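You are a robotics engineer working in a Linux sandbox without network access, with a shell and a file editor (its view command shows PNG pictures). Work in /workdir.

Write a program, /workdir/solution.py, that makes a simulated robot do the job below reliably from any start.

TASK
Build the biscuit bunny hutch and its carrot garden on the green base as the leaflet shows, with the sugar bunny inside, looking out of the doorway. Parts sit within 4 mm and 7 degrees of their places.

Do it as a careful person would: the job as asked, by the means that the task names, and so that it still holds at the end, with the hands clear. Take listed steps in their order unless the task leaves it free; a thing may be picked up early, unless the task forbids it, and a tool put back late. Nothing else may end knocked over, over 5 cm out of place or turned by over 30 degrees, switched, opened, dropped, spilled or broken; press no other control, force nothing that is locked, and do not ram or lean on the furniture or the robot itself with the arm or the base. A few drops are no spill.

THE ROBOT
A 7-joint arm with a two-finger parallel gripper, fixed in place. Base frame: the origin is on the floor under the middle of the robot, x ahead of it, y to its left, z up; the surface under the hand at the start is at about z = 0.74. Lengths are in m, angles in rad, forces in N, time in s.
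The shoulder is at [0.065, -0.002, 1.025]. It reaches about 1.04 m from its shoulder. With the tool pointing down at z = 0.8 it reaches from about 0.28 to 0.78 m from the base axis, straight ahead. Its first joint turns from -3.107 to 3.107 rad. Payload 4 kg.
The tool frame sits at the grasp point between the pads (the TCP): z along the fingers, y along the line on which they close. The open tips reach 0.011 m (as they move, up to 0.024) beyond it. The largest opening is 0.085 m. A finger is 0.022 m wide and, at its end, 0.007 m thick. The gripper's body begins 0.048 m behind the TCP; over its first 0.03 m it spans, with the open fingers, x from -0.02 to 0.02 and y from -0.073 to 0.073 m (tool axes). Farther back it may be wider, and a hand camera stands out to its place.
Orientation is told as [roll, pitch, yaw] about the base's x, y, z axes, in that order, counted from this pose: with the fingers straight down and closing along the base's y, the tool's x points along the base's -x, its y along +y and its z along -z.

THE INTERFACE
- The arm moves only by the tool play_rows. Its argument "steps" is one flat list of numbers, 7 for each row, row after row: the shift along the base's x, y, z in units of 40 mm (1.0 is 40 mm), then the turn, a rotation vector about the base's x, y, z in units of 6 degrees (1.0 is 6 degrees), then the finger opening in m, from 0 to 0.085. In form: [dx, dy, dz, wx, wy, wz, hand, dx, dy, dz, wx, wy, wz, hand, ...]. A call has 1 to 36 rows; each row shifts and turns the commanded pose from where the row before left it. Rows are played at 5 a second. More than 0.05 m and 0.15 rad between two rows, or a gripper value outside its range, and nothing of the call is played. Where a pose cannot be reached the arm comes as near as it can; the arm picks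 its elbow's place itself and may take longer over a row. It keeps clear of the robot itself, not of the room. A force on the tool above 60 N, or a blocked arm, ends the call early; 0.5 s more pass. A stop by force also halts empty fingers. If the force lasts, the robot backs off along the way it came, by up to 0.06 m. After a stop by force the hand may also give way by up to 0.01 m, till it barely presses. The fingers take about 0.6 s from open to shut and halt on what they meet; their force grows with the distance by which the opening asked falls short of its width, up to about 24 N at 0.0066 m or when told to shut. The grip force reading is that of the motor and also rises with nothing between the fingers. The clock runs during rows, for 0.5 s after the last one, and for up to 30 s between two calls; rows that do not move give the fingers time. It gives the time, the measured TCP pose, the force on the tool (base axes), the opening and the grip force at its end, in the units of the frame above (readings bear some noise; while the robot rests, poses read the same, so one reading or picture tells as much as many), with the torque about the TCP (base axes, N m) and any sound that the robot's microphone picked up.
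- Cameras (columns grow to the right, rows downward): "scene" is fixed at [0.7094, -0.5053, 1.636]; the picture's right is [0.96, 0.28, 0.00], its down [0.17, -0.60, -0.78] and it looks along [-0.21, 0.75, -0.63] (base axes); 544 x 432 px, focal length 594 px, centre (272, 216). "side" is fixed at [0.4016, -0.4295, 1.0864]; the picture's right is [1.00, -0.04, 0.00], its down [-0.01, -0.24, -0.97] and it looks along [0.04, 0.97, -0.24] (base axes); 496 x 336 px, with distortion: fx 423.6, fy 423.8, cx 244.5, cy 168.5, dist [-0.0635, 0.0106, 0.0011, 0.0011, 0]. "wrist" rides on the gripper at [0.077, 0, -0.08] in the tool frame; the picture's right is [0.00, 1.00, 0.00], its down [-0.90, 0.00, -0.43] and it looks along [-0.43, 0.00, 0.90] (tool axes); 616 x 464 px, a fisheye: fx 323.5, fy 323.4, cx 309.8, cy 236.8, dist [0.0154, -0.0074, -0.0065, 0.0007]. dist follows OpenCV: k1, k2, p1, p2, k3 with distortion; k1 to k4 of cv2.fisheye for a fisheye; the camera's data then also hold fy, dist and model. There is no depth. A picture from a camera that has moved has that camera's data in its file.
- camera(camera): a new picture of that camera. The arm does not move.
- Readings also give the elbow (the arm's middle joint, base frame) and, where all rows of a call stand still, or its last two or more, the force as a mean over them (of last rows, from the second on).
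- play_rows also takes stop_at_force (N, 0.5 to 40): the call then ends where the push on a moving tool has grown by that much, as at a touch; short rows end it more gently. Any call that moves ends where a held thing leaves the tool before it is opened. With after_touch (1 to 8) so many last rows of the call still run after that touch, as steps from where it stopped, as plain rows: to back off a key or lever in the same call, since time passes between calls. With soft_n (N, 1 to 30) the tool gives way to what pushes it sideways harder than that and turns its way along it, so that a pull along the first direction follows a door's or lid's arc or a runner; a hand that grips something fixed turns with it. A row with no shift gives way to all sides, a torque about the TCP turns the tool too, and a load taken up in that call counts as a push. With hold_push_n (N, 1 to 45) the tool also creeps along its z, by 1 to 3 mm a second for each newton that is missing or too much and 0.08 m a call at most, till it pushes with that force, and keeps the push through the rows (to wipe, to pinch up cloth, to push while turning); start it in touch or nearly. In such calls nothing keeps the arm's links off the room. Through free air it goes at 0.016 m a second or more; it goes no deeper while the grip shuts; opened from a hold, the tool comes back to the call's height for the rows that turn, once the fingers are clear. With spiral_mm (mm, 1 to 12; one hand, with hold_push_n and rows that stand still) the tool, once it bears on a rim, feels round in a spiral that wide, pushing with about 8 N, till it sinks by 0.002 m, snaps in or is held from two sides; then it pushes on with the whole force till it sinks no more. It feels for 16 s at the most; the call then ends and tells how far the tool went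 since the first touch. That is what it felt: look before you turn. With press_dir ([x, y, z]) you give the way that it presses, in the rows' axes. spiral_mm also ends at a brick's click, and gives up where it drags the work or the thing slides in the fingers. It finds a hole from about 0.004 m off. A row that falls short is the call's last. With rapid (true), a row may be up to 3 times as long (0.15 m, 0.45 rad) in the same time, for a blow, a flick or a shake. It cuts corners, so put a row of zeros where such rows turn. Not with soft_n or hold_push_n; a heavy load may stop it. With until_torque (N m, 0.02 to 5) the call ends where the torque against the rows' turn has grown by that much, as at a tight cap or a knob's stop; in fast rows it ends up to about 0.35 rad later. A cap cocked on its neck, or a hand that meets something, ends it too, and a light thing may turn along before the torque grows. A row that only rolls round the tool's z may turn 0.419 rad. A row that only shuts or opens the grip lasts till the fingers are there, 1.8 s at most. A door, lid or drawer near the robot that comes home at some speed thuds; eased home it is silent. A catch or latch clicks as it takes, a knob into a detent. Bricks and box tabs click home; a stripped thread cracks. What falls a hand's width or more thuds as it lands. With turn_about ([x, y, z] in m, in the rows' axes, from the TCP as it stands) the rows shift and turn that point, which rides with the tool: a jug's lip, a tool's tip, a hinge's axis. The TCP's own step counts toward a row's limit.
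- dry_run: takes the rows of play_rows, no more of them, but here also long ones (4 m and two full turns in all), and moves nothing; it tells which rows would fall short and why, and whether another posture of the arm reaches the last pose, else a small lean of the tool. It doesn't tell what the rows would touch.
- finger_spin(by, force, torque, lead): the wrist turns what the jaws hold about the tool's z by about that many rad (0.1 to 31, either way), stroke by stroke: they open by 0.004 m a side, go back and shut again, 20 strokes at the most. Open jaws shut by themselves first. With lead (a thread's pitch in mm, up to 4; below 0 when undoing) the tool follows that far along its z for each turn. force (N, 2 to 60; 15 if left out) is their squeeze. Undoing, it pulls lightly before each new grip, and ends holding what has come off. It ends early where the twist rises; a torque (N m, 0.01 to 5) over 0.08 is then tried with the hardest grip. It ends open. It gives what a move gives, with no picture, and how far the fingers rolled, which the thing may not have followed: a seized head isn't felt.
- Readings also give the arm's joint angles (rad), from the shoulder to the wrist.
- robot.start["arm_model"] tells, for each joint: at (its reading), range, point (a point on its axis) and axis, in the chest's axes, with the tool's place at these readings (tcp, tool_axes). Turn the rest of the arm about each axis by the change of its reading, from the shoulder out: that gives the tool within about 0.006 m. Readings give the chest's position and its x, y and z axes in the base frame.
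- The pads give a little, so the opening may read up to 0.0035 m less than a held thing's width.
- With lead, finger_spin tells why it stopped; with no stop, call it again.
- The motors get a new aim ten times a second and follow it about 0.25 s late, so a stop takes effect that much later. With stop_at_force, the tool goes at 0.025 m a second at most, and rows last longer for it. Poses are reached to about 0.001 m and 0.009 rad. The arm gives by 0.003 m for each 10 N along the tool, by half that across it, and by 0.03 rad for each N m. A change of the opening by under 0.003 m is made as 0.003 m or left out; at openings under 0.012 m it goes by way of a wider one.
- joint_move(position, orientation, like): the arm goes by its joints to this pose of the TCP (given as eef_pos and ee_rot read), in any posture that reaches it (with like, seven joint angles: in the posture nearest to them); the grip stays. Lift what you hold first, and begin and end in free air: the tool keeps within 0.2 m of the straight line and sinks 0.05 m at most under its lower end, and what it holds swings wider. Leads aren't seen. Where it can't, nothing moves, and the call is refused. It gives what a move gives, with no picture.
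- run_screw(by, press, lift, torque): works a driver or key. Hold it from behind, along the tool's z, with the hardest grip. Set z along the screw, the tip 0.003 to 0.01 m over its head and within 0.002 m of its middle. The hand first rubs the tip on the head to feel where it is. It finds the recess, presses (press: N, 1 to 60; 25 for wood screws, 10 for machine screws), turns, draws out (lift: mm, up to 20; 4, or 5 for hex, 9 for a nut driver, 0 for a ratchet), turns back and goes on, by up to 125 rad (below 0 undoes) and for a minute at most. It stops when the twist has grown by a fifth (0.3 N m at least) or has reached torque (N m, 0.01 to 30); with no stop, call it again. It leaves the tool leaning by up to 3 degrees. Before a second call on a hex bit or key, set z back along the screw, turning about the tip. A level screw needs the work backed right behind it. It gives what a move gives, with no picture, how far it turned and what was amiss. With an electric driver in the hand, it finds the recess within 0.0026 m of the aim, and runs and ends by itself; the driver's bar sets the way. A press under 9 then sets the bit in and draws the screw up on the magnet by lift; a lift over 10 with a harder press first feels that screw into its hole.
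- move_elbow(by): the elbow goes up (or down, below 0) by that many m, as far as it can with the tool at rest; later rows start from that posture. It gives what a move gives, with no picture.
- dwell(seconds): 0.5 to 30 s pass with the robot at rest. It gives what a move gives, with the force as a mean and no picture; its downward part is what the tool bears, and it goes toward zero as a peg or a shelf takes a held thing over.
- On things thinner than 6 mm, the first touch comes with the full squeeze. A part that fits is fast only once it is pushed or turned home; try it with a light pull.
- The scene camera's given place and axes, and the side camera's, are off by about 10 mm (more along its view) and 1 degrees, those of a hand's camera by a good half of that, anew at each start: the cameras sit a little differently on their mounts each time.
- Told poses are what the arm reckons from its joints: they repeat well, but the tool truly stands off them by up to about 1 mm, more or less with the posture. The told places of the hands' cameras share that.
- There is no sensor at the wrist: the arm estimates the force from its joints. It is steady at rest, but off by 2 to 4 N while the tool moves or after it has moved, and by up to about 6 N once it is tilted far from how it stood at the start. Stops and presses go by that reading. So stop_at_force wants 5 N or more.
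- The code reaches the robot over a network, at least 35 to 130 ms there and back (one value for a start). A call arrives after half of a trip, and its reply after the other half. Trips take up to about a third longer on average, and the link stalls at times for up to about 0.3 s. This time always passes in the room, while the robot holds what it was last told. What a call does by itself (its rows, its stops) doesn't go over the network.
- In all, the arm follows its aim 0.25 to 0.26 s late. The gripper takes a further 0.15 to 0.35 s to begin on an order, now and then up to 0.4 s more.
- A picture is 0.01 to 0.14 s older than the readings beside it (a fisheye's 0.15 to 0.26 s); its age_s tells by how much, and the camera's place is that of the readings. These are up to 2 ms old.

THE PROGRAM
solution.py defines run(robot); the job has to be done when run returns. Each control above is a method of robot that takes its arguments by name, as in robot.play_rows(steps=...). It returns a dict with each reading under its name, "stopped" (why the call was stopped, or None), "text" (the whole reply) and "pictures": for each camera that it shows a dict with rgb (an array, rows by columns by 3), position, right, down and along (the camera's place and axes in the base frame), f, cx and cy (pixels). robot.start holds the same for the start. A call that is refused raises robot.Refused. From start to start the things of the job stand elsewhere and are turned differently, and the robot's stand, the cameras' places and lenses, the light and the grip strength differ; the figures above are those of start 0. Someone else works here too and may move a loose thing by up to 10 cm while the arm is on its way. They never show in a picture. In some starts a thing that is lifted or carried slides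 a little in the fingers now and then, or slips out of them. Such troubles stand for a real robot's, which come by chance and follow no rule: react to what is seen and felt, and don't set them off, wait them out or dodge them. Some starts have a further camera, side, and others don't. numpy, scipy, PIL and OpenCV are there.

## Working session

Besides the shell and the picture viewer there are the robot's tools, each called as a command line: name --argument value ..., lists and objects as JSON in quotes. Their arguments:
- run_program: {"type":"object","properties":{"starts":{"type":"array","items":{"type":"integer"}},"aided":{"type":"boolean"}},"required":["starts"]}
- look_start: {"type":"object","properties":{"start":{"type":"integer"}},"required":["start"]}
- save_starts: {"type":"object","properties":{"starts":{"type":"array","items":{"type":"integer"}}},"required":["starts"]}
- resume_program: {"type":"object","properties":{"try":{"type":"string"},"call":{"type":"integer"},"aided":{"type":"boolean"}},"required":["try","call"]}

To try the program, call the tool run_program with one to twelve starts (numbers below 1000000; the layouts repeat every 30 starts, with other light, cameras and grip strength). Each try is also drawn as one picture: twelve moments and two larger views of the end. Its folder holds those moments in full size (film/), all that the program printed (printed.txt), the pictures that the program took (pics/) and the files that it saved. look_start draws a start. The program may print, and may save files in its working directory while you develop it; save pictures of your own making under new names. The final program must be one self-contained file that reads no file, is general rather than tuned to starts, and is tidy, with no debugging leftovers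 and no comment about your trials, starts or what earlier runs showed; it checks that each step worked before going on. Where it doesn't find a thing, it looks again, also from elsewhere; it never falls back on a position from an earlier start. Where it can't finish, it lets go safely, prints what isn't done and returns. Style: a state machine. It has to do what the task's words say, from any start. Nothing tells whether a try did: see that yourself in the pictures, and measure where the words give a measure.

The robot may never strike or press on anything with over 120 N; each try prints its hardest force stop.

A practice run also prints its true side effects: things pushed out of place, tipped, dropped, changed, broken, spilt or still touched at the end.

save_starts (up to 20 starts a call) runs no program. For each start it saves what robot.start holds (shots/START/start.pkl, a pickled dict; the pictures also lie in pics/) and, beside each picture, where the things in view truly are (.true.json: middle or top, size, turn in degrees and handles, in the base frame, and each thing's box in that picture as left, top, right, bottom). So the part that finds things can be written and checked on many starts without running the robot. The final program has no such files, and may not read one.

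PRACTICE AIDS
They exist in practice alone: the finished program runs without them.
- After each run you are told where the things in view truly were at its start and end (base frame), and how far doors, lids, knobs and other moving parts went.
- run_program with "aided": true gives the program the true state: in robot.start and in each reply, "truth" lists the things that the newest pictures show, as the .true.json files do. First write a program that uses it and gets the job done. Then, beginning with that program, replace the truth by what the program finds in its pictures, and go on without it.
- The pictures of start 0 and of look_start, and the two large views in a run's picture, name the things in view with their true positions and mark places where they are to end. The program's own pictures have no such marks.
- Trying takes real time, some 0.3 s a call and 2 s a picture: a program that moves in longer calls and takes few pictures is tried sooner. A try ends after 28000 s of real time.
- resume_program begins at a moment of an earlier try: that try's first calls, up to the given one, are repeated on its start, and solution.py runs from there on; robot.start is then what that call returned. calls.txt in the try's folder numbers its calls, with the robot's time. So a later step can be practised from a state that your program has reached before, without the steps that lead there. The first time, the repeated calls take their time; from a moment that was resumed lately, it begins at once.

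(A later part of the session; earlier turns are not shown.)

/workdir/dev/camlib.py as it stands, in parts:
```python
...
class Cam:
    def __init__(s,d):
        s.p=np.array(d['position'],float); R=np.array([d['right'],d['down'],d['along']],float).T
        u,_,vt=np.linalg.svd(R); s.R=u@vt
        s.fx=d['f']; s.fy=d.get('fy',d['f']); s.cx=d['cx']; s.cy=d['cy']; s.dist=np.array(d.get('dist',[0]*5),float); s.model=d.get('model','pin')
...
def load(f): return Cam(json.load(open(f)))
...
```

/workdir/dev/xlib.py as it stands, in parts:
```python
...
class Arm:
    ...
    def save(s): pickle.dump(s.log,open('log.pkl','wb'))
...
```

```bash
mkdir -p /workdir/src; cd /workdir; cat > src/a_geometry.py <<'E'
"""Builds the biscuit bunny hutch and its carrot garden.

The parts are known by their shapes. The wrist camera finds them by fitting those shapes to the
edges in its pictures: on the table, in the fingers and in their places. A small planner picks
grasps and ways that keep the hand clear of everything else, and a state machine takes the
leaflet's steps in order, checking each one before it goes on.
"""
import itertools

import cv2
import numpy as np
from scipy import ndimage
from scipy.spatial import ConvexHull
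from scipy.spatial.transform import Rotation

MM = 0.001
DEG = np.pi / 180
UP = np.array([0.0, 0.0, 1.0])


# ---------------------------------------------------------------------------------------------
# Poses: 4 x 4 matrices
# ---------------------------------------------------------------------------------------------

def unit(v):
    v = np.asarray(v, float)
    return v / np.maximum(np.linalg.norm(v, axis=-1, keepdims=True), 1e-12)


def length(v):
    return float(np.linalg.norm(v))


def wrap(angle):
    return (angle + np.pi) % (2 * np.pi) - np.pi


def pose(rotation=np.eye(3), position=(0.0, 0.0, 0.0)):
    T = np.eye(4)
    T[:3, :3], T[:3, 3] = rotation, position
    return T


def shift(x=0.0, y=0.0, z=0.0):
    return pose(position=(x, y, z))


def turn(x=0.0, y=0.0, z=0.0):
    """The pose that turns by this rotation vector."""
    return pose(cv2.Rodrigues(np.array([x, y, z], float))[0])


def inverse(T):
    return pose(T[:3, :3].T, -T[:3, :3].T @ T[:3, 3])


def carry(T, points):
    return np.asarray(points, float) @ T[:3, :3].T + T[:3, 3]


def rotation_vector(R):
    return Rotation.from_matrix(R[:3, :3]).as_rotvec()


def nudged(T, step):
    """T shifted by step[:3] and turned about its own origin by step[3:], both in its own axes."""
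    return T @ shift(*step[:3]) @ turn(*step[3:])


def offset(A, B):
    """The step for which nudged(A, step) is B."""
    D = inverse(A) @ B
    return np.r_[D[:3, 3], rotation_vector(D)]


def turned_about(T, point, vector):
    """T turned by a rotation vector about a point, both in the outer frame."""
    return shift(*point) @ turn(*vector) @ shift(*-np.asarray(point)) @ T


def upright_on(axis):
    """A rotation whose z is the given axis."""
    side = np.cross(UP, axis)
    return turn(*unit(side if length(side) > 1e-9 else (1, 0, 0)) * np.arctan2(length(side), axis[2]))


def heading(T):
    return float(np.arctan2(T[1, 0], T[0, 0]))


def tilt(T):
    return float(np.arccos(np.clip(T[2, 2], -1, 1)))


# ---------------------------------------------------------------------------------------------
# Shapes: unions of convex solids, with sampled edges
# ---------------------------------------------------------------------------------------------

class Solid:
    """The convex hull of some points, given in mm, and its colour."""

    def __init__(self, points, colour):
        self.hull = ConvexHull(np.asarray(points, float) * MM)
        self.points = self.hull.points[self.hull.vertices]
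        self.colour = colour
        planes = self.hull.equations
        planes = planes[np.unique(planes.round(5), axis=0, return_index=True)[1]]
        self.normals, self.levels = planes[:, :3], planes[:, 3]
        self.middle = (self.points.min(0) + self.points.max(0)) / 2
        self.radius = np.linalg.norm(self.points - self.middle, axis=1).max()

    def distance(self, points):
        """Signed distance to the surface; short of the true one off edges and corners."""
        return (points @ self.normals.T + self.levels).max(-1)

    def entry(self, eye, rays):
        """How far each unit ray runs from the eye till it enters the solid; inf if it misses."""
        found = np.full(len(rays), np.inf)
        to = self.middle - eye
        near = np.flatnonzero(to @ to - (rays @ to) ** 2 < self.radius ** 2)
        if len(near):
            slope = rays[near] @ self.normals.T
            t = -(self.normals @ eye + self.levels) / np.where(np.abs(slope) < 1e-9, 1e-9, slope)
            enter = np.where(slope <= -1e-9, t, -np.inf).max(1)
            leave = np.where(slope > -1e-9, t, np.inf).min(1)
            found[near] = np.where((enter < leave) & (enter > 0), enter, np.inf)
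        return found

    def edge_samples(self, spacing):
        """Rows of point, piece of edge, and the normals of the two faces that meet there."""
        hull, rows = self.hull, []
        for face, neighbours in enumerate(hull.neighbors):
            for k, other in enumerate(neighbours):
                normals = hull.equations[[face, other], :3]
                if other > face and normals[0] @ normals[1] < 0.99999:
                    a, b = hull.points[np.delete(hull.simplices[face], k)]
                    n = max(1, round(length(b - a) / spacing))
                    rows += [[a + (b - a) * (i + 0.5) / n, (b - a) / n, *normals] for i in range(n)]
        return np.array(rows)


class Marks:
    """Closed outlines on a level face, between a colour outside them and another within."""

    def __init__(self, outlines, level, outside, within, spacing):
        rows = []
        for outline in outlines:
            corners = np.c_[np.asarray(outline, float), np.full(len(outline), level)] * MM
            for a, b in zip(corners, np.roll(corners, -1, 0)):
                n = max(1, round(length(b - a) / spacing))
                rows += [[a + (b - a) * (i + 0.5) / n, (b - a) / n] for i in range(n)]
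        self.points, self.pieces = np.array(rows).transpose(1, 0, 2)
        self.outside, self.within = outside, within


class Shape:
    """A rigid thing made of convex solids."""

    def __init__(self, solids, marks=None, spacing=2 * MM, creases=False):
        self.solids, self.marks, self.creases, self.spacing = solids, marks, creases, spacing
        self.corners = np.vstack([s.points for s in solids])
        self.middle = (self.corners.min(0) + self.corners.max(0)) / 2
        self.radius = np.linalg.norm(self.corners - self.middle, axis=1).max()
        self.colours = np.array([s.colour for s in solids])
        self._edges = None

    def edges(self):
        """Samples of the edges that lie on the outside, and the solid that each belongs to."""
        if self._edges is None:
            rows, owners = [], []
            for i, solid in enumerate(self.solids):
                samples = solid.edge_samples(self.spacing)
                for other in self.solids:
                    if other is not solid:
                        samples = samples[other.distance(samples[:, 0]) > 0.05 * MM]
                rows.append(samples)
                owners.append(np.full(len(samples), i))
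            self._edges = (*np.vstack(rows).transpose(1, 0, 2), np.concatenate(owners))
        return self._edges

    def entry(self, eye, rays):
        """For each ray, how far it runs to the shape and which solid it meets."""
        runs = np.array([s.entry(eye, rays) for s in self.solids])
        return runs.min(0), runs.argmin(0)

    def distance(self, points):
        return np.min([s.distance(points) for s in self.solids], axis=0)


def rectangle(x, y, width, depth):
    return [(x + i * width / 2, y + j * depth / 2) for i, j in ((-1, -1), (1, -1), (1, 1), (-1, 1))]


def circle(x, y, radius, sides=20):
    angles = (np.arange(sides) + 0.5) * 2 * np.pi / sides
    return np.c_[x + radius * np.cos(angles), y + radius * np.sin(angles)]


def rounded(width, depth, radius):
    return [(x + np.sign(x) * (width / 2 - radius), y + np.sign(y) * (depth / 2 - radius))
            for x, y in circle(0, 0, radius, 12)]


def box(xs, ys, zs):
    return list(itertools.product(xs, ys, zs))


def slab(outline, bottom, top):
    return [(x, y, z) for x, y in outline for z in (bottom, top)]


def panel(outline, thickness):
    return [(x, y, z) for x, z in outline for y in (-thickness / 2, thickness / 2)]


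def lathe(profile, sides=20):
    return [(x, y, z) for radius, z in profile for x, y in circle(0, 0, radius, sides)]


def egg(middle, radii, rings=7, sides=14):
    angles = (np.arange(rings) + 0.5) * np.pi / rings
    return np.array(lathe(zip(np.sin(angles), np.cos(angles)), sides)) * 1.02 * radii + middle
E
cat > src/c_vision.py <<'E'


# ---------------------------------------------------------------------------------------------
# Pictures and the fitting of shapes to their edges
# ---------------------------------------------------------------------------------------------

class View:
    """One picture with its camera. A wrist picture also knows the hand that took it."""

    def __init__(self, picture, white=None, tool=None, gap=None):
        axes = np.array([picture["right"], picture["down"], picture["along"]], float).T
        u, _, vt = np.linalg.svd(axes)
        self.told = pose(u @ vt, picture["position"])
        self.T = self.told
        self.focal = np.array([picture["f"], picture.get("fy", picture["f"])], float)
        self.centre = np.array([picture["cx"], picture["cy"]], float)
        self.fisheye = picture.get("model") == "fisheye"
        self.dist = np.array(picture.get("dist", np.zeros(5)), float)
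        self.tool, self.gap = tool, gap
        image = cv2.GaussianBlur(np.asarray(picture["rgb"], np.float32), (0, 0), 0.6)
        self.white = white_of(image) if white is None else white
        image = image / self.white.astype(np.float32)
        self.image = image / np.float32(np.percentile(image[::4, ::4].mean(2), 92))
        self.size = np.array(self.image.shape[1::-1])

    @property
    def eye(self):
        return self.T[:3, 3]

    def project(self, points):
        X = (points - self.eye) @ self.T[:3, :3]
        k = self.dist
        if self.fisheye:
            r = np.maximum(np.hypot(X[..., 0], X[..., 1]), 1e-12)
            t = np.minimum(np.arctan2(r, X[..., 2]), 1.5)
            t2 = t * t
            scale = t * (1 + t2 * (k[0] + t2 * (k[1] + t2 * (k[2] + t2 * k[3])))) / r
        else:
            z = np.maximum(X[..., 2], 1e-3)
            r2 = np.minimum((X[..., 0] ** 2 + X[..., 1] ** 2) / z ** 2, 1.0)
            scale = (1 + r2 * (k[0] + r2 * (k[1] + r2 * k[4]))) / z
        return X[..., :2] * scale[..., None] * self.focal + self.centre

    def rays(self, pixels):
        q = (np.asarray(pixels, float) - self.centre) / self.focal
        bent = np.maximum(np.linalg.norm(q, axis=-1), 1e-9)
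        k, t = self.dist, bent
        for _ in range(5):
            t2 = t * t
            rest = k[2] + t2 * k[3] if self.fisheye else k[4]
            t = bent / (1 + t2 * (k[0] + t2 * (k[1] + t2 * rest)))
        angle = t if self.fisheye else np.arctan(t)
        local = np.concatenate([q * (np.sin(angle) / bent)[..., None], np.cos(angle)[..., None]], -1)
        return local @ self.T[:3, :3].T

    def holds(self, pixels, border=3):
        inside = ((pixels > border) & (pixels < self.size - 1 - border)).all(-1)
        if self.fisheye:
            inside &= np.linalg.norm((pixels - self.centre) / self.focal, axis=-1) < 1.02
        return inside

    def sample(self, pixels, image=None):
        """The picture's values at an array of pixels of any shape."""
        image = self.image if image is None else image
        flat = np.asarray(pixels, np.float32).reshape(-1, 2)
        padded = np.zeros((len(flat) // 1024 * 1024 + 1024, 2), np.float32)
        padded[:len(flat)] = flat
        values = cv2.remap(image, padded.reshape(-1, 1024, 2), None, cv2.INTER_LINEAR)
        return values.reshape(len(padded), -1)[:len(flat)].reshape(pixels.shape[:-1] + image.shape[2:])

    def hand(self):
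        """The fingers as things that hide others."""
        return [] if self.tool is None else [(fingers(self.gap), self.tool)]


def white_of(image):
    """The colour of white things in a picture, scaled to a mean of one."""
    pixels = image[::3, ::3].reshape(-1, 3)
    top = pixels.max(1)
    pale = pixels[(top - pixels.min(1) < 0.4 * top) & (top < 250)]
    bright = pale[pale.sum(1) >= np.percentile(pale.sum(1), 85)]
    white = np.median(bright, 0)
    return white / white.mean()


def hue_of(rgb):
    """Two measures of colour that hardly depend on brightness: red and blue against green."""
    logs = np.log(np.maximum(rgb, 0) + 0.04)
    return logs[..., 0] - logs[..., 1], logs[..., 2] - logs[..., 1]


def likeness(rgb, colour):
    """0 to 1: how well pixels agree with a named colour."""
    brightness = rgb.mean(-1)
    if colour == "dark":
        return np.clip((0.6 - brightness) / 0.25, 0, 1)
    (red, blue), (red_spread, blue_spread), dimmest = COLOURS[colour]
    a, b = hue_of(rgb)
    off = ((a - red) / red_spread) ** 2 + ((b - blue) / blue_spread) ** 2
    return np.clip(2 * brightness / dimmest - 1, 0, 1) / (1 + off ** 2)


def hidden(eye, points, things, slack=1 * MM):
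    """Which of the points lie behind one of the things, each a shape with its pose."""
    reach = np.linalg.norm(points - eye, axis=1)
    rays = (points - eye) / reach[:, None]
    covered = np.zeros(len(points), bool)
    for shape, T in things:
        to = carry(T, shape.middle) - eye
        near = ~covered & (to @ to - (rays @ to) ** 2 < shape.radius ** 2)
        if near.any():
            runs = shape.entry(carry(inverse(T), eye), rays[near] @ T[:3, :3])[0]
            covered[near] = runs < reach[near] - slack
    return covered


class Outline:
    """The edges of a shape that a view should show: points, outward normals and colours."""

    def __init__(self, shape, T, view, others=()):
        eye = carry(inverse(T), view.eye)
        points, pieces, first, second, owners = shape.edges()
        rays = unit(points - eye)
        a, b = (first * rays).sum(1), (second * rays).sum(1)
        rim = a * b < 0
        crease = shape.creases & (a < -0.1) & (b < -0.1) & ((first * second).sum(1) < 0.7)
        normals = np.where(rim[:, None], first * np.abs(b)[:, None] + second * np.abs(a)[:, None],
                           np.cross(pieces, rays))
        keep = rim | crease
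        points, pieces, owners, crease = points[keep], pieces[keep], owners[keep], crease[keep]
        normals = unit(normals[keep])
        pixel = np.linalg.norm(points - eye, axis=1) / view.focal[0]
        inner = shape.colours[owners].astype("U8")
        outer = np.where(crease, "crease", "any").astype("U8")
        keep = np.ones(len(points), bool)
        if len(shape.solids) > 1:
            reach = pixel * view.focal[0]
            runs_in, met_in = shape.entry(eye, unit(points - eye - normals * pixel[:, None] * 0.7))
            runs_out, met_out = shape.entry(eye, unit(points - eye + normals * pixel[:, None] * 1.5))
            backed = np.isfinite(runs_out) & ~crease
            outer[backed] = shape.colours[met_out[backed]]
            keep = (met_in == owners) & np.isfinite(runs_in) & (outer != inner)
            keep &= ~(backed & (runs_out < reach - 2 * MM)) & ~(crease & (met_out != owners))
        points, pieces, normals, inner, outer = (x[keep] for x in (points, pieces, normals, inner, outer))
        marks = shape.marks
        if marks is not None and eye[2] > marks.points[0, 2]:
            keep = ~hidden(eye, marks.points, [(shape, pose())])
            points = np.vstack([points, marks.points[keep]])
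            pieces = np.vstack([pieces, marks.pieces[keep]])
            normals = np.vstack([normals, unit(np.cross(marks.pieces, marks.points - eye))[keep]])
            inner = np.r_[inner, np.full(keep.sum(), marks.outside)]
            outer = np.r_[outer, np.full(keep.sum(), marks.within)]
        span = np.linalg.norm(np.cross(pieces, unit(points - eye)), axis=1)
        points, normals = carry(T, points), normals @ T[:3, :3].T
        pixel = np.linalg.norm(points - view.eye, axis=1) / view.focal[0]
        keep = view.holds(view.project(points))
        for side in (-2, 2):
            keep[keep] = ~hidden(view.eye, (points + side * normals * pixel[:, None])[keep],
                                 [*others, *view.hand()], 2.5 * MM)
        self.points, self.normals, self.pixel = points[keep], normals[keep], pixel[keep]
        self.inner, self.outer = inner[keep], outer[keep]
        self.span = (span / pixel)[keep]
        self.view = view

    def evidence(self, reach):
        """Along each normal, pixel by pixel: how much it looks like this edge, and the contrast."""
        steps = np.arange(-reach - 2, reach + 3)
        across = self.points[:, None] + self.normals[:, None] * (self.pixel[:, None] * steps)[..., None]
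        rgb = self.view.sample(self.view.project(across))
        contrast = np.linalg.norm(rgb[:, 2:] - rgb[:, :-2], axis=-1)
        before, after = rgb[:, :-4], rgb[:, 4:]
        score = contrast[:, 1:-1] / (rgb[:, 2:-2].mean(-1) + 0.15)
        score = score ** 2 / (score ** 2 + 0.09 ** 2)
        for inner, outer in set(zip(self.inner, self.outer)):
            rows = (self.inner == inner) & (self.outer == outer)
            agree = likeness(before[rows], inner)
            if outer == "hollow":
                light = before[rows].mean(-1)
                agree *= (light / np.maximum.accumulate(light + 1e-6, 1)) ** 3
                agree *= np.clip(4 * (1 - after[rows].mean(-1) / (light + 1e-6)), 0, 1)
            elif outer == "any":
                agree *= 1 - 0.6 * likeness(after[rows], inner)
            elif outer == "crease":
                agree *= 0.7 * likeness(after[rows], inner)
            else:
                agree *= 0.3 + 0.7 * likeness(after[rows], outer)
            score[rows] *= agree
        peak = (contrast[:, 1:-1] >= contrast[:, :-2]) & (contrast[:, 1:-1] > contrast[:, 2:])
        return score * peak, contrast

    def measure(self, reach):
        """How many pixels outward the picture has each edge point, and how surely."""
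        score, contrast = self.evidence(reach)
        steps = np.arange(-reach, reach + 1)
        best = (score * np.exp(-0.5 * (steps / (0.8 * reach)) ** 2)).argmax(1)
        rows = np.arange(len(best))
        low, mid, high = (contrast[rows, best + i] for i in range(3))
        between = np.clip(0.5 * (high - low) / np.maximum(2 * mid - low - high, 1e-6), -0.5, 0.5)
        return steps[best] + between, score[rows, best]

    def slopes(self, T):
        """How each edge point moves outward, in pixels, as pose T is nudged."""
        normals = self.normals @ T[:3, :3]
        return np.c_[normals, np.cross(carry(inverse(T), self.points), normals)] / self.pixel[:, None]


def robust_step(slopes, misses, weights, stiffness, pull, scale):
    """The step that best explains the misses, against a prior; also how well it is pinned down."""
    step = np.zeros(slopes.shape[1])
    for width in scale * np.array([2.0, 1.4, 1.0, 1.0]):
        trust = weights / (1 + ((misses - slopes @ step) / width) ** 2) ** 2
        information = slopes.T @ (slopes * trust[:, None]) + stiffness
        step = np.linalg.solve(information, slopes.T @ (trust * misses) + stiffness @ pull)
    return step, information


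def weight_of(outline, sure, reach):
    return sure * np.minimum(outline.span, 6) / 6 / max(1.0, reach / 3) ** 2


def agreement(shape, T, views, others=()):
    """The share of the shape's outline that the views bear out, and that outline's length in px."""
    borne = total = 0.0
    for view in views:
        outline = Outline(shape, T, view, others)
        if len(outline.span):
            misses, sure = outline.measure(2)
            borne += (outline.span * sure * np.exp(-0.5 * (misses / 1.3) ** 2)).sum()
            total += outline.span.sum()
    return borne / max(total, 1e-6), total


def fit(shape, T, views, spread, others=(), reaches=(10, 6, 4, 3, 2), prior=None):
    """The pose near T at which the shape's edges lie on those in the views.

    spread says how far the pose may be from the prior (T if none), along and about its own axes.
    """
    prior = T if prior is None else prior
    stiffness = np.diag(1 / np.asarray(spread, float) ** 2)
    for reach in reaches:
        rows = []
        for view in views:
            outline = Outline(shape, T, view, others)
            if len(outline.span):
                misses, sure = outline.measure(reach)
                rows.append(np.c_[outline.slopes(T), misses, weight_of(outline, sure, reach)])
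        if not rows:
            break
        rows = np.vstack(rows)
        step, _ = robust_step(rows[:, :6], rows[:, 6], rows[:, 7], stiffness, offset(T, prior),
                              max(1.0, reach / 2.5))
        T = nudged(T, step)
    return T


def calibrate(T, views, reaches=(16, 16, 10, 6, 4, 3, 2, 2)):
    """Finds, from views of the base, its pose and how the camera truly sits on its mount."""
    prior, mount = T, pose()
    spread = np.r_[0.05, 0.05, 1 * MM, 0.1 * DEG, 0.1 * DEG, 0.3, [8 * MM] * 3, [1 * DEG] * 3,
                   ([0.3 * MM] * 3 + [0.02 * DEG] * 3) * len(views)]
    wobble = [pose() for _ in views]
    for reach in reaches:
        rows = []
        for i, view in enumerate(views):
            view.T = view.told @ mount @ wobble[i]
            outline = Outline(BASE, T, view)
            if len(outline.span):
                misses, sure = outline.measure(reach)
                slopes = np.zeros((len(misses), len(spread)))
                slopes[:, :6] = outline.slopes(T)
                slopes[:, 6:12] = slopes[:, 12 + 6 * i:18 + 6 * i] = -outline.slopes(view.T)
                rows.append(np.c_[slopes, misses, weight_of(outline, sure, reach)])
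        rows = np.vstack(rows)
        pull = np.concatenate([offset(T, prior)] + [offset(W, pose()) for W in [mount, *wobble]])
        step, _ = robust_step(rows[:, :-2], rows[:, -2], rows[:, -1], np.diag(1 / spread ** 2), pull,
                              max(1.0, reach / 2.5))
        T, mount = nudged(T, step[:6]), nudged(mount, step[6:12])
        wobble = [nudged(W, step[12 + 6 * i:18 + 6 * i]) for i, W in enumerate(wobble)]
    for view, W in zip(views, wobble):
        view.T = view.told @ mount @ W
    return T, mount
E
cat > src/b_models.py <<'E'


COLOURS = {"green": ((-0.55, -0.68), (0.3, 0.35), 0.1)}
TABLE = 0.74
def base_shape(gy=37,gl=90,hx=-60,wx=39.5,wl=60,w=9,fx=64,fy=50,fl=75,ex=114,c0=41,c1=82,cy=19,cr=6.7):
    sl=[rectangle(hx,s*gy,gl,w) for s in(-1,1)]+[rectangle(hx+s*wx,0,w,wl) for s in(-1,1)]+[rectangle(fx,s*fy,fl,w) for s in(-1,1)]+[rectangle(ex,0,w,fl)]
    sl+=[circle(x,s*cy,cr,14) for x in(c0,c1) for s in(-1,1)]
    return Shape([Solid(slab(rounded(256,132,5),0,16),"green")],Marks(sl,16,"green","hollow",3*MM),spacing=4*MM)
BASE=base_shape()
_hands={}
def tip_reach(gap):
    """How far the finger tips stand beyond the TCP at this opening."""
    return np.sqrt(57.5 ** 2 - (gap / MM / 2 - 5.5) ** 2) * MM - 33.3 * MM
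def fingers(gap):
    key = round(gap / MM * 2)
    if key not in _hands:
        half, tip = key / 4, tip_reach(gap) / MM
        pieces = [box((-11.5, 11.5), (half - 0.3, half + 7.5), (tip - 38, tip + 0.5)),
                  box((-8, 8), (half + 7, half + 14), (tip - 38, tip - 5)),
                  box((-15, 15), (half, half + 33), (tip - 52, tip - 35)) + box((-20, 20), (6, 75), (-80, -62))]
        _hands[key] = Shape([Solid(np.multiply(p, (1, side, 1)), "dark") for p in pieces for side in (-1, 1)]
                            + [Solid(box((-20, 20), (-42, 42), (-100, -48)), "dark")])
    return _hands[key]
E
cat > dev/dv.py <<'E'
import glob,pickle,sys,time,json
for _f in sorted(glob.glob('/workdir/src/[a-y]_*.py')): exec(compile(open(_f).read(),_f,'exec'))
from PIL import Image,ImageDraw
np.set_printoptions(linewidth=200,precision=2,suppress=True)
def loadlog(run,tags=None):
    L=pickle.load(open(f'/workdir/runs/{run}/log.pkl','rb'))
    w=np.median([View(l['pic']).white for l in L[:13] if l['cam']=='wrist'],0)
    V=[]
    for l in L:
        v=View(l['pic'],w,pose(l['R'],l['p']),l['gap']) if l['cam']=='wrist' else View(l['pic']); v.tag=l['tag']; v.truth=l['truth']; v.rgb=l['pic']['rgb']; V.append(v)
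    return V
def tpose(t,z=None):
    return shift(t['centre'][0],t['centre'][1],t['foot_top_z'][0] if z is None else z)@turn(z=t['yaw']*DEG)
def draw(view,items,others=(),sc=4,pad=14,size=None,gain=1.0,meas=True,full=False):
    O=[Outline(s,T,view,others) for s,T in items]
    allp=np.vstack([view.project(carry(T,s.corners)) for s,T in items])
    lo=np.maximum(allp.min(0)-pad,0).astype(int); hi=np.minimum(allp.max(0)+pad,view.size).astype(int)
    if full or (hi<=lo+4).any(): lo=np.array([0,0]);hi=view.size
    if size: sc=size/max(hi-lo)
    im=Image.fromarray(np.clip(view.image*210*gain,0,255).astype(np.uint8)).crop((*lo,*hi)).resize(tuple(((hi-lo)*sc).astype(int)),Image.BICUBIC); d=ImageDraw.Draw(im)
    for o in O:
        if not len(o.span): continue
        uv=(view.project(o.points)-lo+0.5)*sc; m,s=o.measure(2)
        for (x,y),mm,ss in zip(uv,m,s):
            d.rectangle([x-.8,y-.8,x+.8,y+.8],fill=(0,255,255) if (ss>0.3 and abs(mm)<1.3) or not meas else (0,0,255))
    return im
def tile(ims,f,cols=3):
    w=max(i.size[0] for i in ims);h=max(i.size[1] for i in ims);W=Image.new('RGB',(w*cols,h*((len(ims)+cols-1)//cols)))
    for j,im in enumerate(ims): W.paste(im,((j%cols)*w,(j//cols)*h))
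    W.save('/workdir/view/'+f)
E
cat > dev/t1.py <<'E'
from dv import *
for run in ['007_start3','008_start0','008_start7','008_start9','008_start13']:
    V=loadlog(run)[:13]; t=[t for t in V[0].truth if t['name']=='garden base'][0]
    t0=time.time(); T,M=calibrate(tpose(t),V); 
    print(run,time.time()-t0,offset(tpose(t),T)/[MM,MM,MM,DEG,DEG,DEG],offset(pose(),M)/[MM,MM,MM,DEG,DEG,DEG],agreement(BASE,T,V))
    print(' wobble',np.std([offset(v.told@M,v.T)[:3]/MM for v in V],0))
    if run[:3]=='007':
        pickle.dump((T,M,[v.T for v in V]),open('dev/cal007.pkl','wb'))
        tile([draw(V[i],[(BASE,T)],size=850) for i in (1,4)],'a.png',2)
E
python3 dev/t1.py
```

```text
007_start3 0.3571631908416748 [-0.66 -1.3   0.8   0.31 -0.02 -0.2 ] [-2.69  1.18 -7.18  0.06 -0.06 -0.01] (np.float64(0.7524613910861796), np.float64(32837.042783824276))
 wobble [0.33 0.33 0.38]
008_start0 0.3888232707977295 [ 0.6  -0.51  1.3   0.09 -0.13 -0.09] [ 5.1  -0.31  1.52  0.26  0.07  0.01] (np.float64(0.7709685088466401), np.float64(22281.56831944859))
 wobble [0.35 0.41 0.32]
008_start7 0.3993957042694092 [-0.1  -0.31 -1.46  0.11 -0.22 -0.39] [ 2.2   0.48 -1.87  0.19 -0.31  0.05] (np.float64(0.7802195534114241), np.float64(22038.957878503406))
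 wobble [0.2  0.22 0.17]
008_start9 0.37394142150878906 [-0.45 -0.05  0.11  0.08 -0.09  0.03] [ -0.21  -2.7  -20.58  -0.02  -0.15   0.09] (np.float64(0.7912675778041736), np.float64(20139.82354479663))
 wobble [0.15 0.28 0.19]
008_start13 0.3970508575439453 [-1.04 -0.36  0.71  0.12 -0.08 -0.03] [-4.11  0.49 -8.79 -0.59  0.13 -0.3 ] (np.float64(0.777170291297292), np.float64(21647.263538820003))
 wobble [0.26 0.23 0.16]
```

```bash
cd /workdir; sed -i 's/\[8 \* MM\] \* 3, \[1 \* DEG\]/8 * MM, 8 * MM, 20 * MM, [1 * DEG]/' src/c_vision.py; cat > dev/t2.py <<'E'
import dv
from dv import *
par=dict(gy=37,gl=90,hx=-60,wx=39.5,wl=60,w=9,fx=64,fy=50,fl=75,ex=114,c0=41,c1=82,cy=19,cr=6.7)
runs=['007_start3','008_start0','008_start7','008_start9','008_start13']
VV=[loadlog(r)[:13] for r in runs]
for it in range(4):
    dv.BASE=B=base_shape(**par); A=[];y=[];W=[]
    for V in VV:
        t=[t for t in V[0].truth if t['name']=='garden base'][0]; T,M=calibrate(tpose(t),V)
        if it==3: print(offset(tpose(t),T)/[MM,MM,MM,DEG,DEG,DEG],offset(pose(),M)/[MM,MM,MM,DEG,DEG,DEG],agreement(B,T,V), np.std([offset(v.told@M,v.T)[:3]/MM for v in V],0))
        D={k:(base_shape(**{**par,k:par[k]+1e-4}).marks.points-B.marks.points)/1e-4 for k in par}
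        for v in V:
            o=Outline(B,T,v); m,s=o.measure(3); k=(o.outer=='hollow')&(o.pixel<0.8*MM)
            loc=carry(inverse(T),o.points[k]); idx=np.linalg.norm(loc[:,None]-B.marks.points,axis=2).argmin(1); n=o.normals[k]@T[:3,:3]
            A.append(np.array([(D[q][idx]*n).sum(1)/o.pixel[k] for q in par]).T); y.append(m[k]);W.append(s[k])
    st,_=robust_step(np.vstack(A),np.concatenate(y),np.concatenate(W),np.eye(len(par))*1e-3,np.zeros(len(par)),1.0)
    for q,d in zip(par,st): par[q]+=d
    print({k:round(v,2) for k,v in par.items()})
V=VV[0];t=[t for t in V[0].truth if t['name']=='garden base'][0]; T,M=calibrate(tpose(t),V)
pickle.dump((T,M,[v.T for v in V]),open('dev/cal007.pkl','wb'))
tile([draw(V[i],[(B,T)],size=900) for i in (1,11)],'a.png',2)
E
python3 dev/t2.py | sed 's/np.float64//g'
```

```text
{'gy': (37.04), 'gl': (90.68), 'hx': (-59.5), 'wx': (39.13), 'wl': (59.78), 'w': (8.4), 'fx': (63.05), 'fy': (49.97), 'fl': (74.68), 'ex': (113.14), 'c0': (40.7), 'c1': (80.85), 'cy': (19.15), 'cr': (7.07)}
{'gy': (37.04), 'gl': (90.53), 'hx': (-59.45), 'wx': (39.1), 'wl': (59.76), 'w': (8.39), 'fx': (62.85), 'fy': (49.97), 'fl': (74.59), 'ex': (112.79), 'c0': (40.64), 'c1': (80.75), 'cy': (19.17), 'cr': (7.08)}
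{'gy': (37.02), 'gl': (90.42), 'hx': (-59.46), 'wx': (39.06), 'wl': (59.74), 'w': (8.37), 'fx': (62.72), 'fy': (49.95), 'fl': (74.45), 'ex': (112.56), 'c0': (40.58), 'c1': (80.67), 'cy': (19.17), 'cr': (7.07)}
[-0.53 -1.25 -0.26  0.17 -0.04 -0.16] [-2.6   0.94 -6.01  0.06 -0.06 -0.03] ((0.8431636756236807), (33041.87455349147)) [0.27 0.31 0.29]
[ 0.84 -0.63  0.88  0.14 -0.11 -0.08] [4.95 0.41 2.13 0.4  0.09 0.03] ((0.8451809848254472), (22296.981380492045)) [0.36 0.33 0.33]
[ 0.09 -0.42 -1.82  0.14 -0.2  -0.38] [ 2.01  1.25 -1.34  0.33 -0.27  0.06] ((0.8537724676699222), (22041.443953656755)) [0.21 0.22 0.23]
[-0.24 -0.17 -0.39  0.12 -0.09  0.06] [ -0.38  -1.72 -19.78   0.16  -0.11   0.1 ] ((0.8554989434498032), (20119.380601212804)) [0.16 0.22 0.15]
[-0.84 -0.47  0.39  0.17 -0.07 -0.01] [-4.11  1.27 -8.21 -0.44  0.14 -0.31] ((0.8489110188887974), (21648.37876874775)) [0.28 0.24 0.15]
{'gy': (37.01), 'gl': (90.36), 'hx': (-59.48), 'wx': (39.04), 'wl': (59.72), 'w': (8.36), 'fx': (62.62), 'fy': (49.94), 'fl': (74.37), 'ex': (112.45), 'c0': (40.52), 'c1': (80.6), 'cy': (19.17), 'cr': (7.06)}
```

View /workdir/view/a.png

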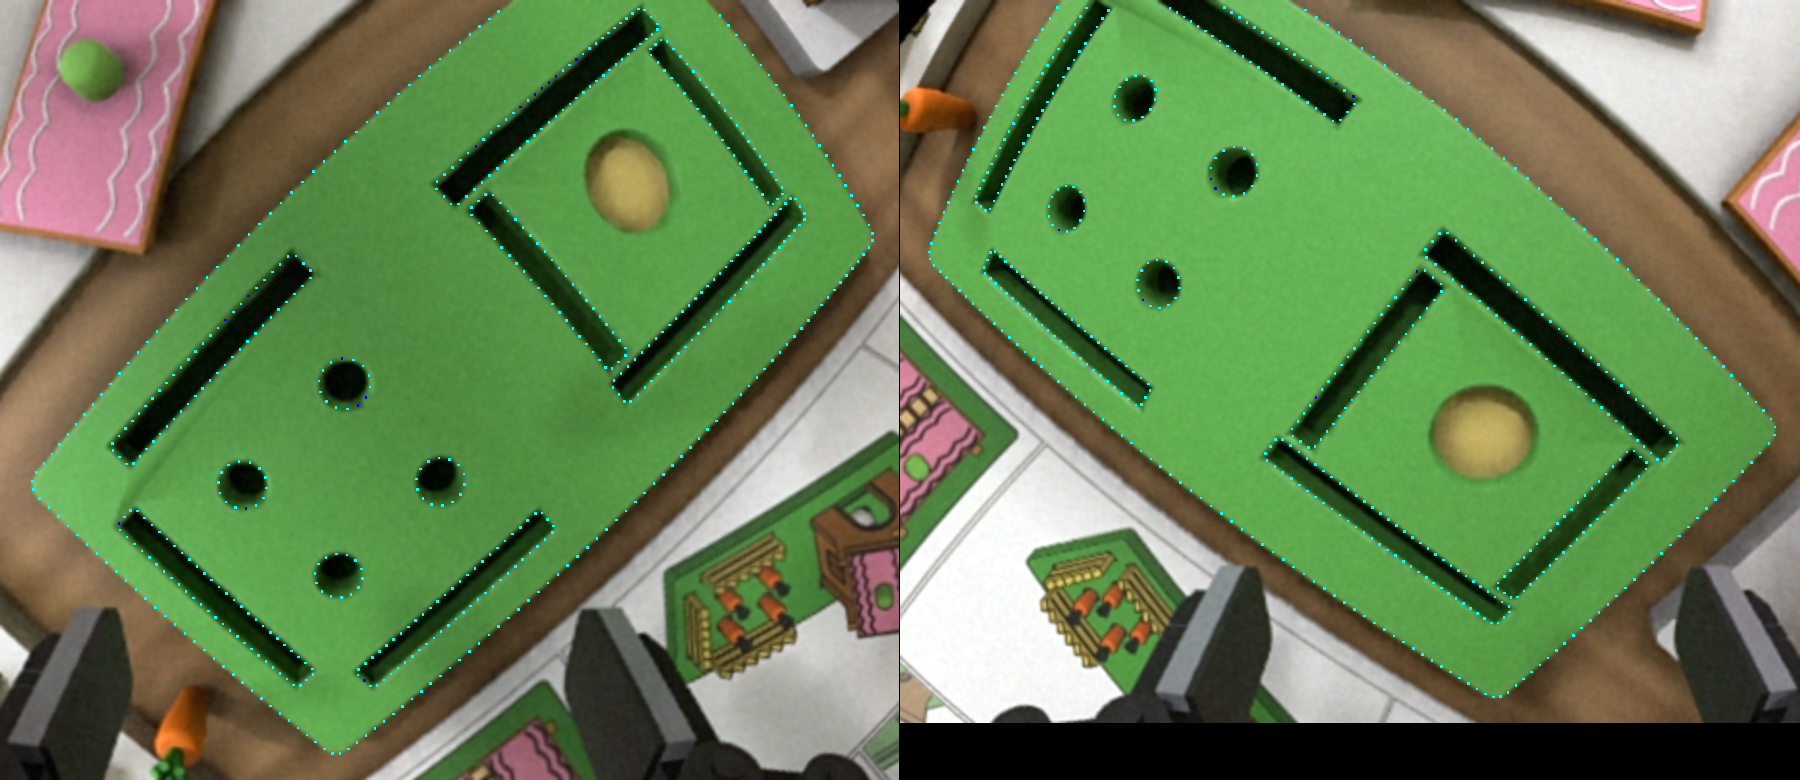

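```bash
cd /workdir; sed -i 's/def base_shape(.*/def base_shape(gy=37,gl=90.3,hx=-60,wx=39,wl=59.8,w=8.4,fx=62,fy=50,fl=74.4,ex=112,c0=40,c1=80,cy=19,cr=7):/' src/b_models.py; cat >> dev/dv.py <<'E'
def calibrated(run,n=13):
    V=loadlog(run); t=[t for t in V[0].truth if t['name']=='garden base'][0]; T,M=calibrate(tpose(t),V[:n])
    for v in V[n:]:
        if v.tool is not None: v.T=v.told@M
    return V,T,M
def rect(view,T,xr,yr,res=0.12,grid=10,y=0,gain=1.0,plane='xz'):
    xs=np.arange(xr[0],xr[1],res); ys=np.arange(yr[1],yr[0],-res); X,Y=np.meshgrid(xs,ys)
    P=np.stack([X,0*X+y,Y] if plane=='xz' else [X,Y,0*X+y],-1)*MM; uv=view.project(carry(T,P)).astype(np.float32)
    im=cv2.remap(view.rgb,uv[...,0],uv[...,1],cv2.INTER_CUBIC); im=Image.fromarray(np.clip(im*1.5*gain,0,255).astype(np.uint8)); d=ImageDraw.Draw(im)
    for x in np.arange(np.ceil(xr[0]/grid),xr[1]/grid)*grid:
        d.text(((x-xr[0])/res-6,0),'%d'%x,fill=(255,255,0))
        for y in np.arange(np.ceil(yr[0]/grid),yr[1]/grid)*grid:
            a,b=(x-xr[0])/res,(yr[1]-y)/res; d.line([a-2,b,a+2,b],fill=(0,255,255)); d.line([a,b-2,a,b+2],fill=(0,255,255))
    for y in np.arange(np.ceil(yr[0]/grid),yr[1]/grid)*grid: d.text((0,(yr[1]-y)/res-5),'%d'%y,fill=(255,255,0))
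    return im
def tf(V,name):
    out=[]
    for v in V:
        for t in (v.truth or []):
            if t['name']==name and not any(t['centre']==u['centre'] for u in out): out.append(t)
    return out
SC=np.array([MM,MM,MM,DEG,DEG,DEG])
E
cat > dev/t3.py <<'E'
from dv import *
V,T,M=calibrated('007_start3'); print(offset(tpose(tf(V,'garden base')[0]),T)/SC,offset(pose(),M)/SC)
g=tpose(tf(V,'doorway gable')[0]); w=tpose(tf(V,'biscuit wall')[1])
tile([rect(V[17],g,(-62,62),(0,105),0.14,y=-3),rect(V[13],g,(-62,62),(0,105),0.14,y=-3)],'a.png',2)
b=tpose(tf(V,'sugar bunny')[0]); c=tpose(min(tf(V,'marzipan carrot'),key=lambda t:t['centre'][0]))
def facing(T,v):
    d=T[:3,3]-v.eye; return pose(turn(z=np.arctan2(d[1],d[0])-np.pi/2)[:3,:3],T[:3,3])
for i in (32,37,39): print(i,heading(inverse(b)@facing(b,V[i]))/DEG)
tile([rect(V[32],facing(b,V[32]),(-20,20),(-8,60),0.1,5),rect(V[39],facing(b,V[39]),(-20,20),(-8,60),0.1,5),rect(V[41],facing(c,V[41]),(-20,20),(-8,60),0.1,5),rect(V[4],T,(-80,-40),(-30,30),0.1,5,y=16,plane='xy')],'b.png',4)
E
python3 dev/t3.py
```

```text
[-0.14 -1.26 -0.19  0.21  0.14 -0.15] [-2.63  1.05 -6.09  0.08 -0.05 -0.02]
32 -79.65319741617937
37 99.97321448810732
39 10.01211592382676
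```

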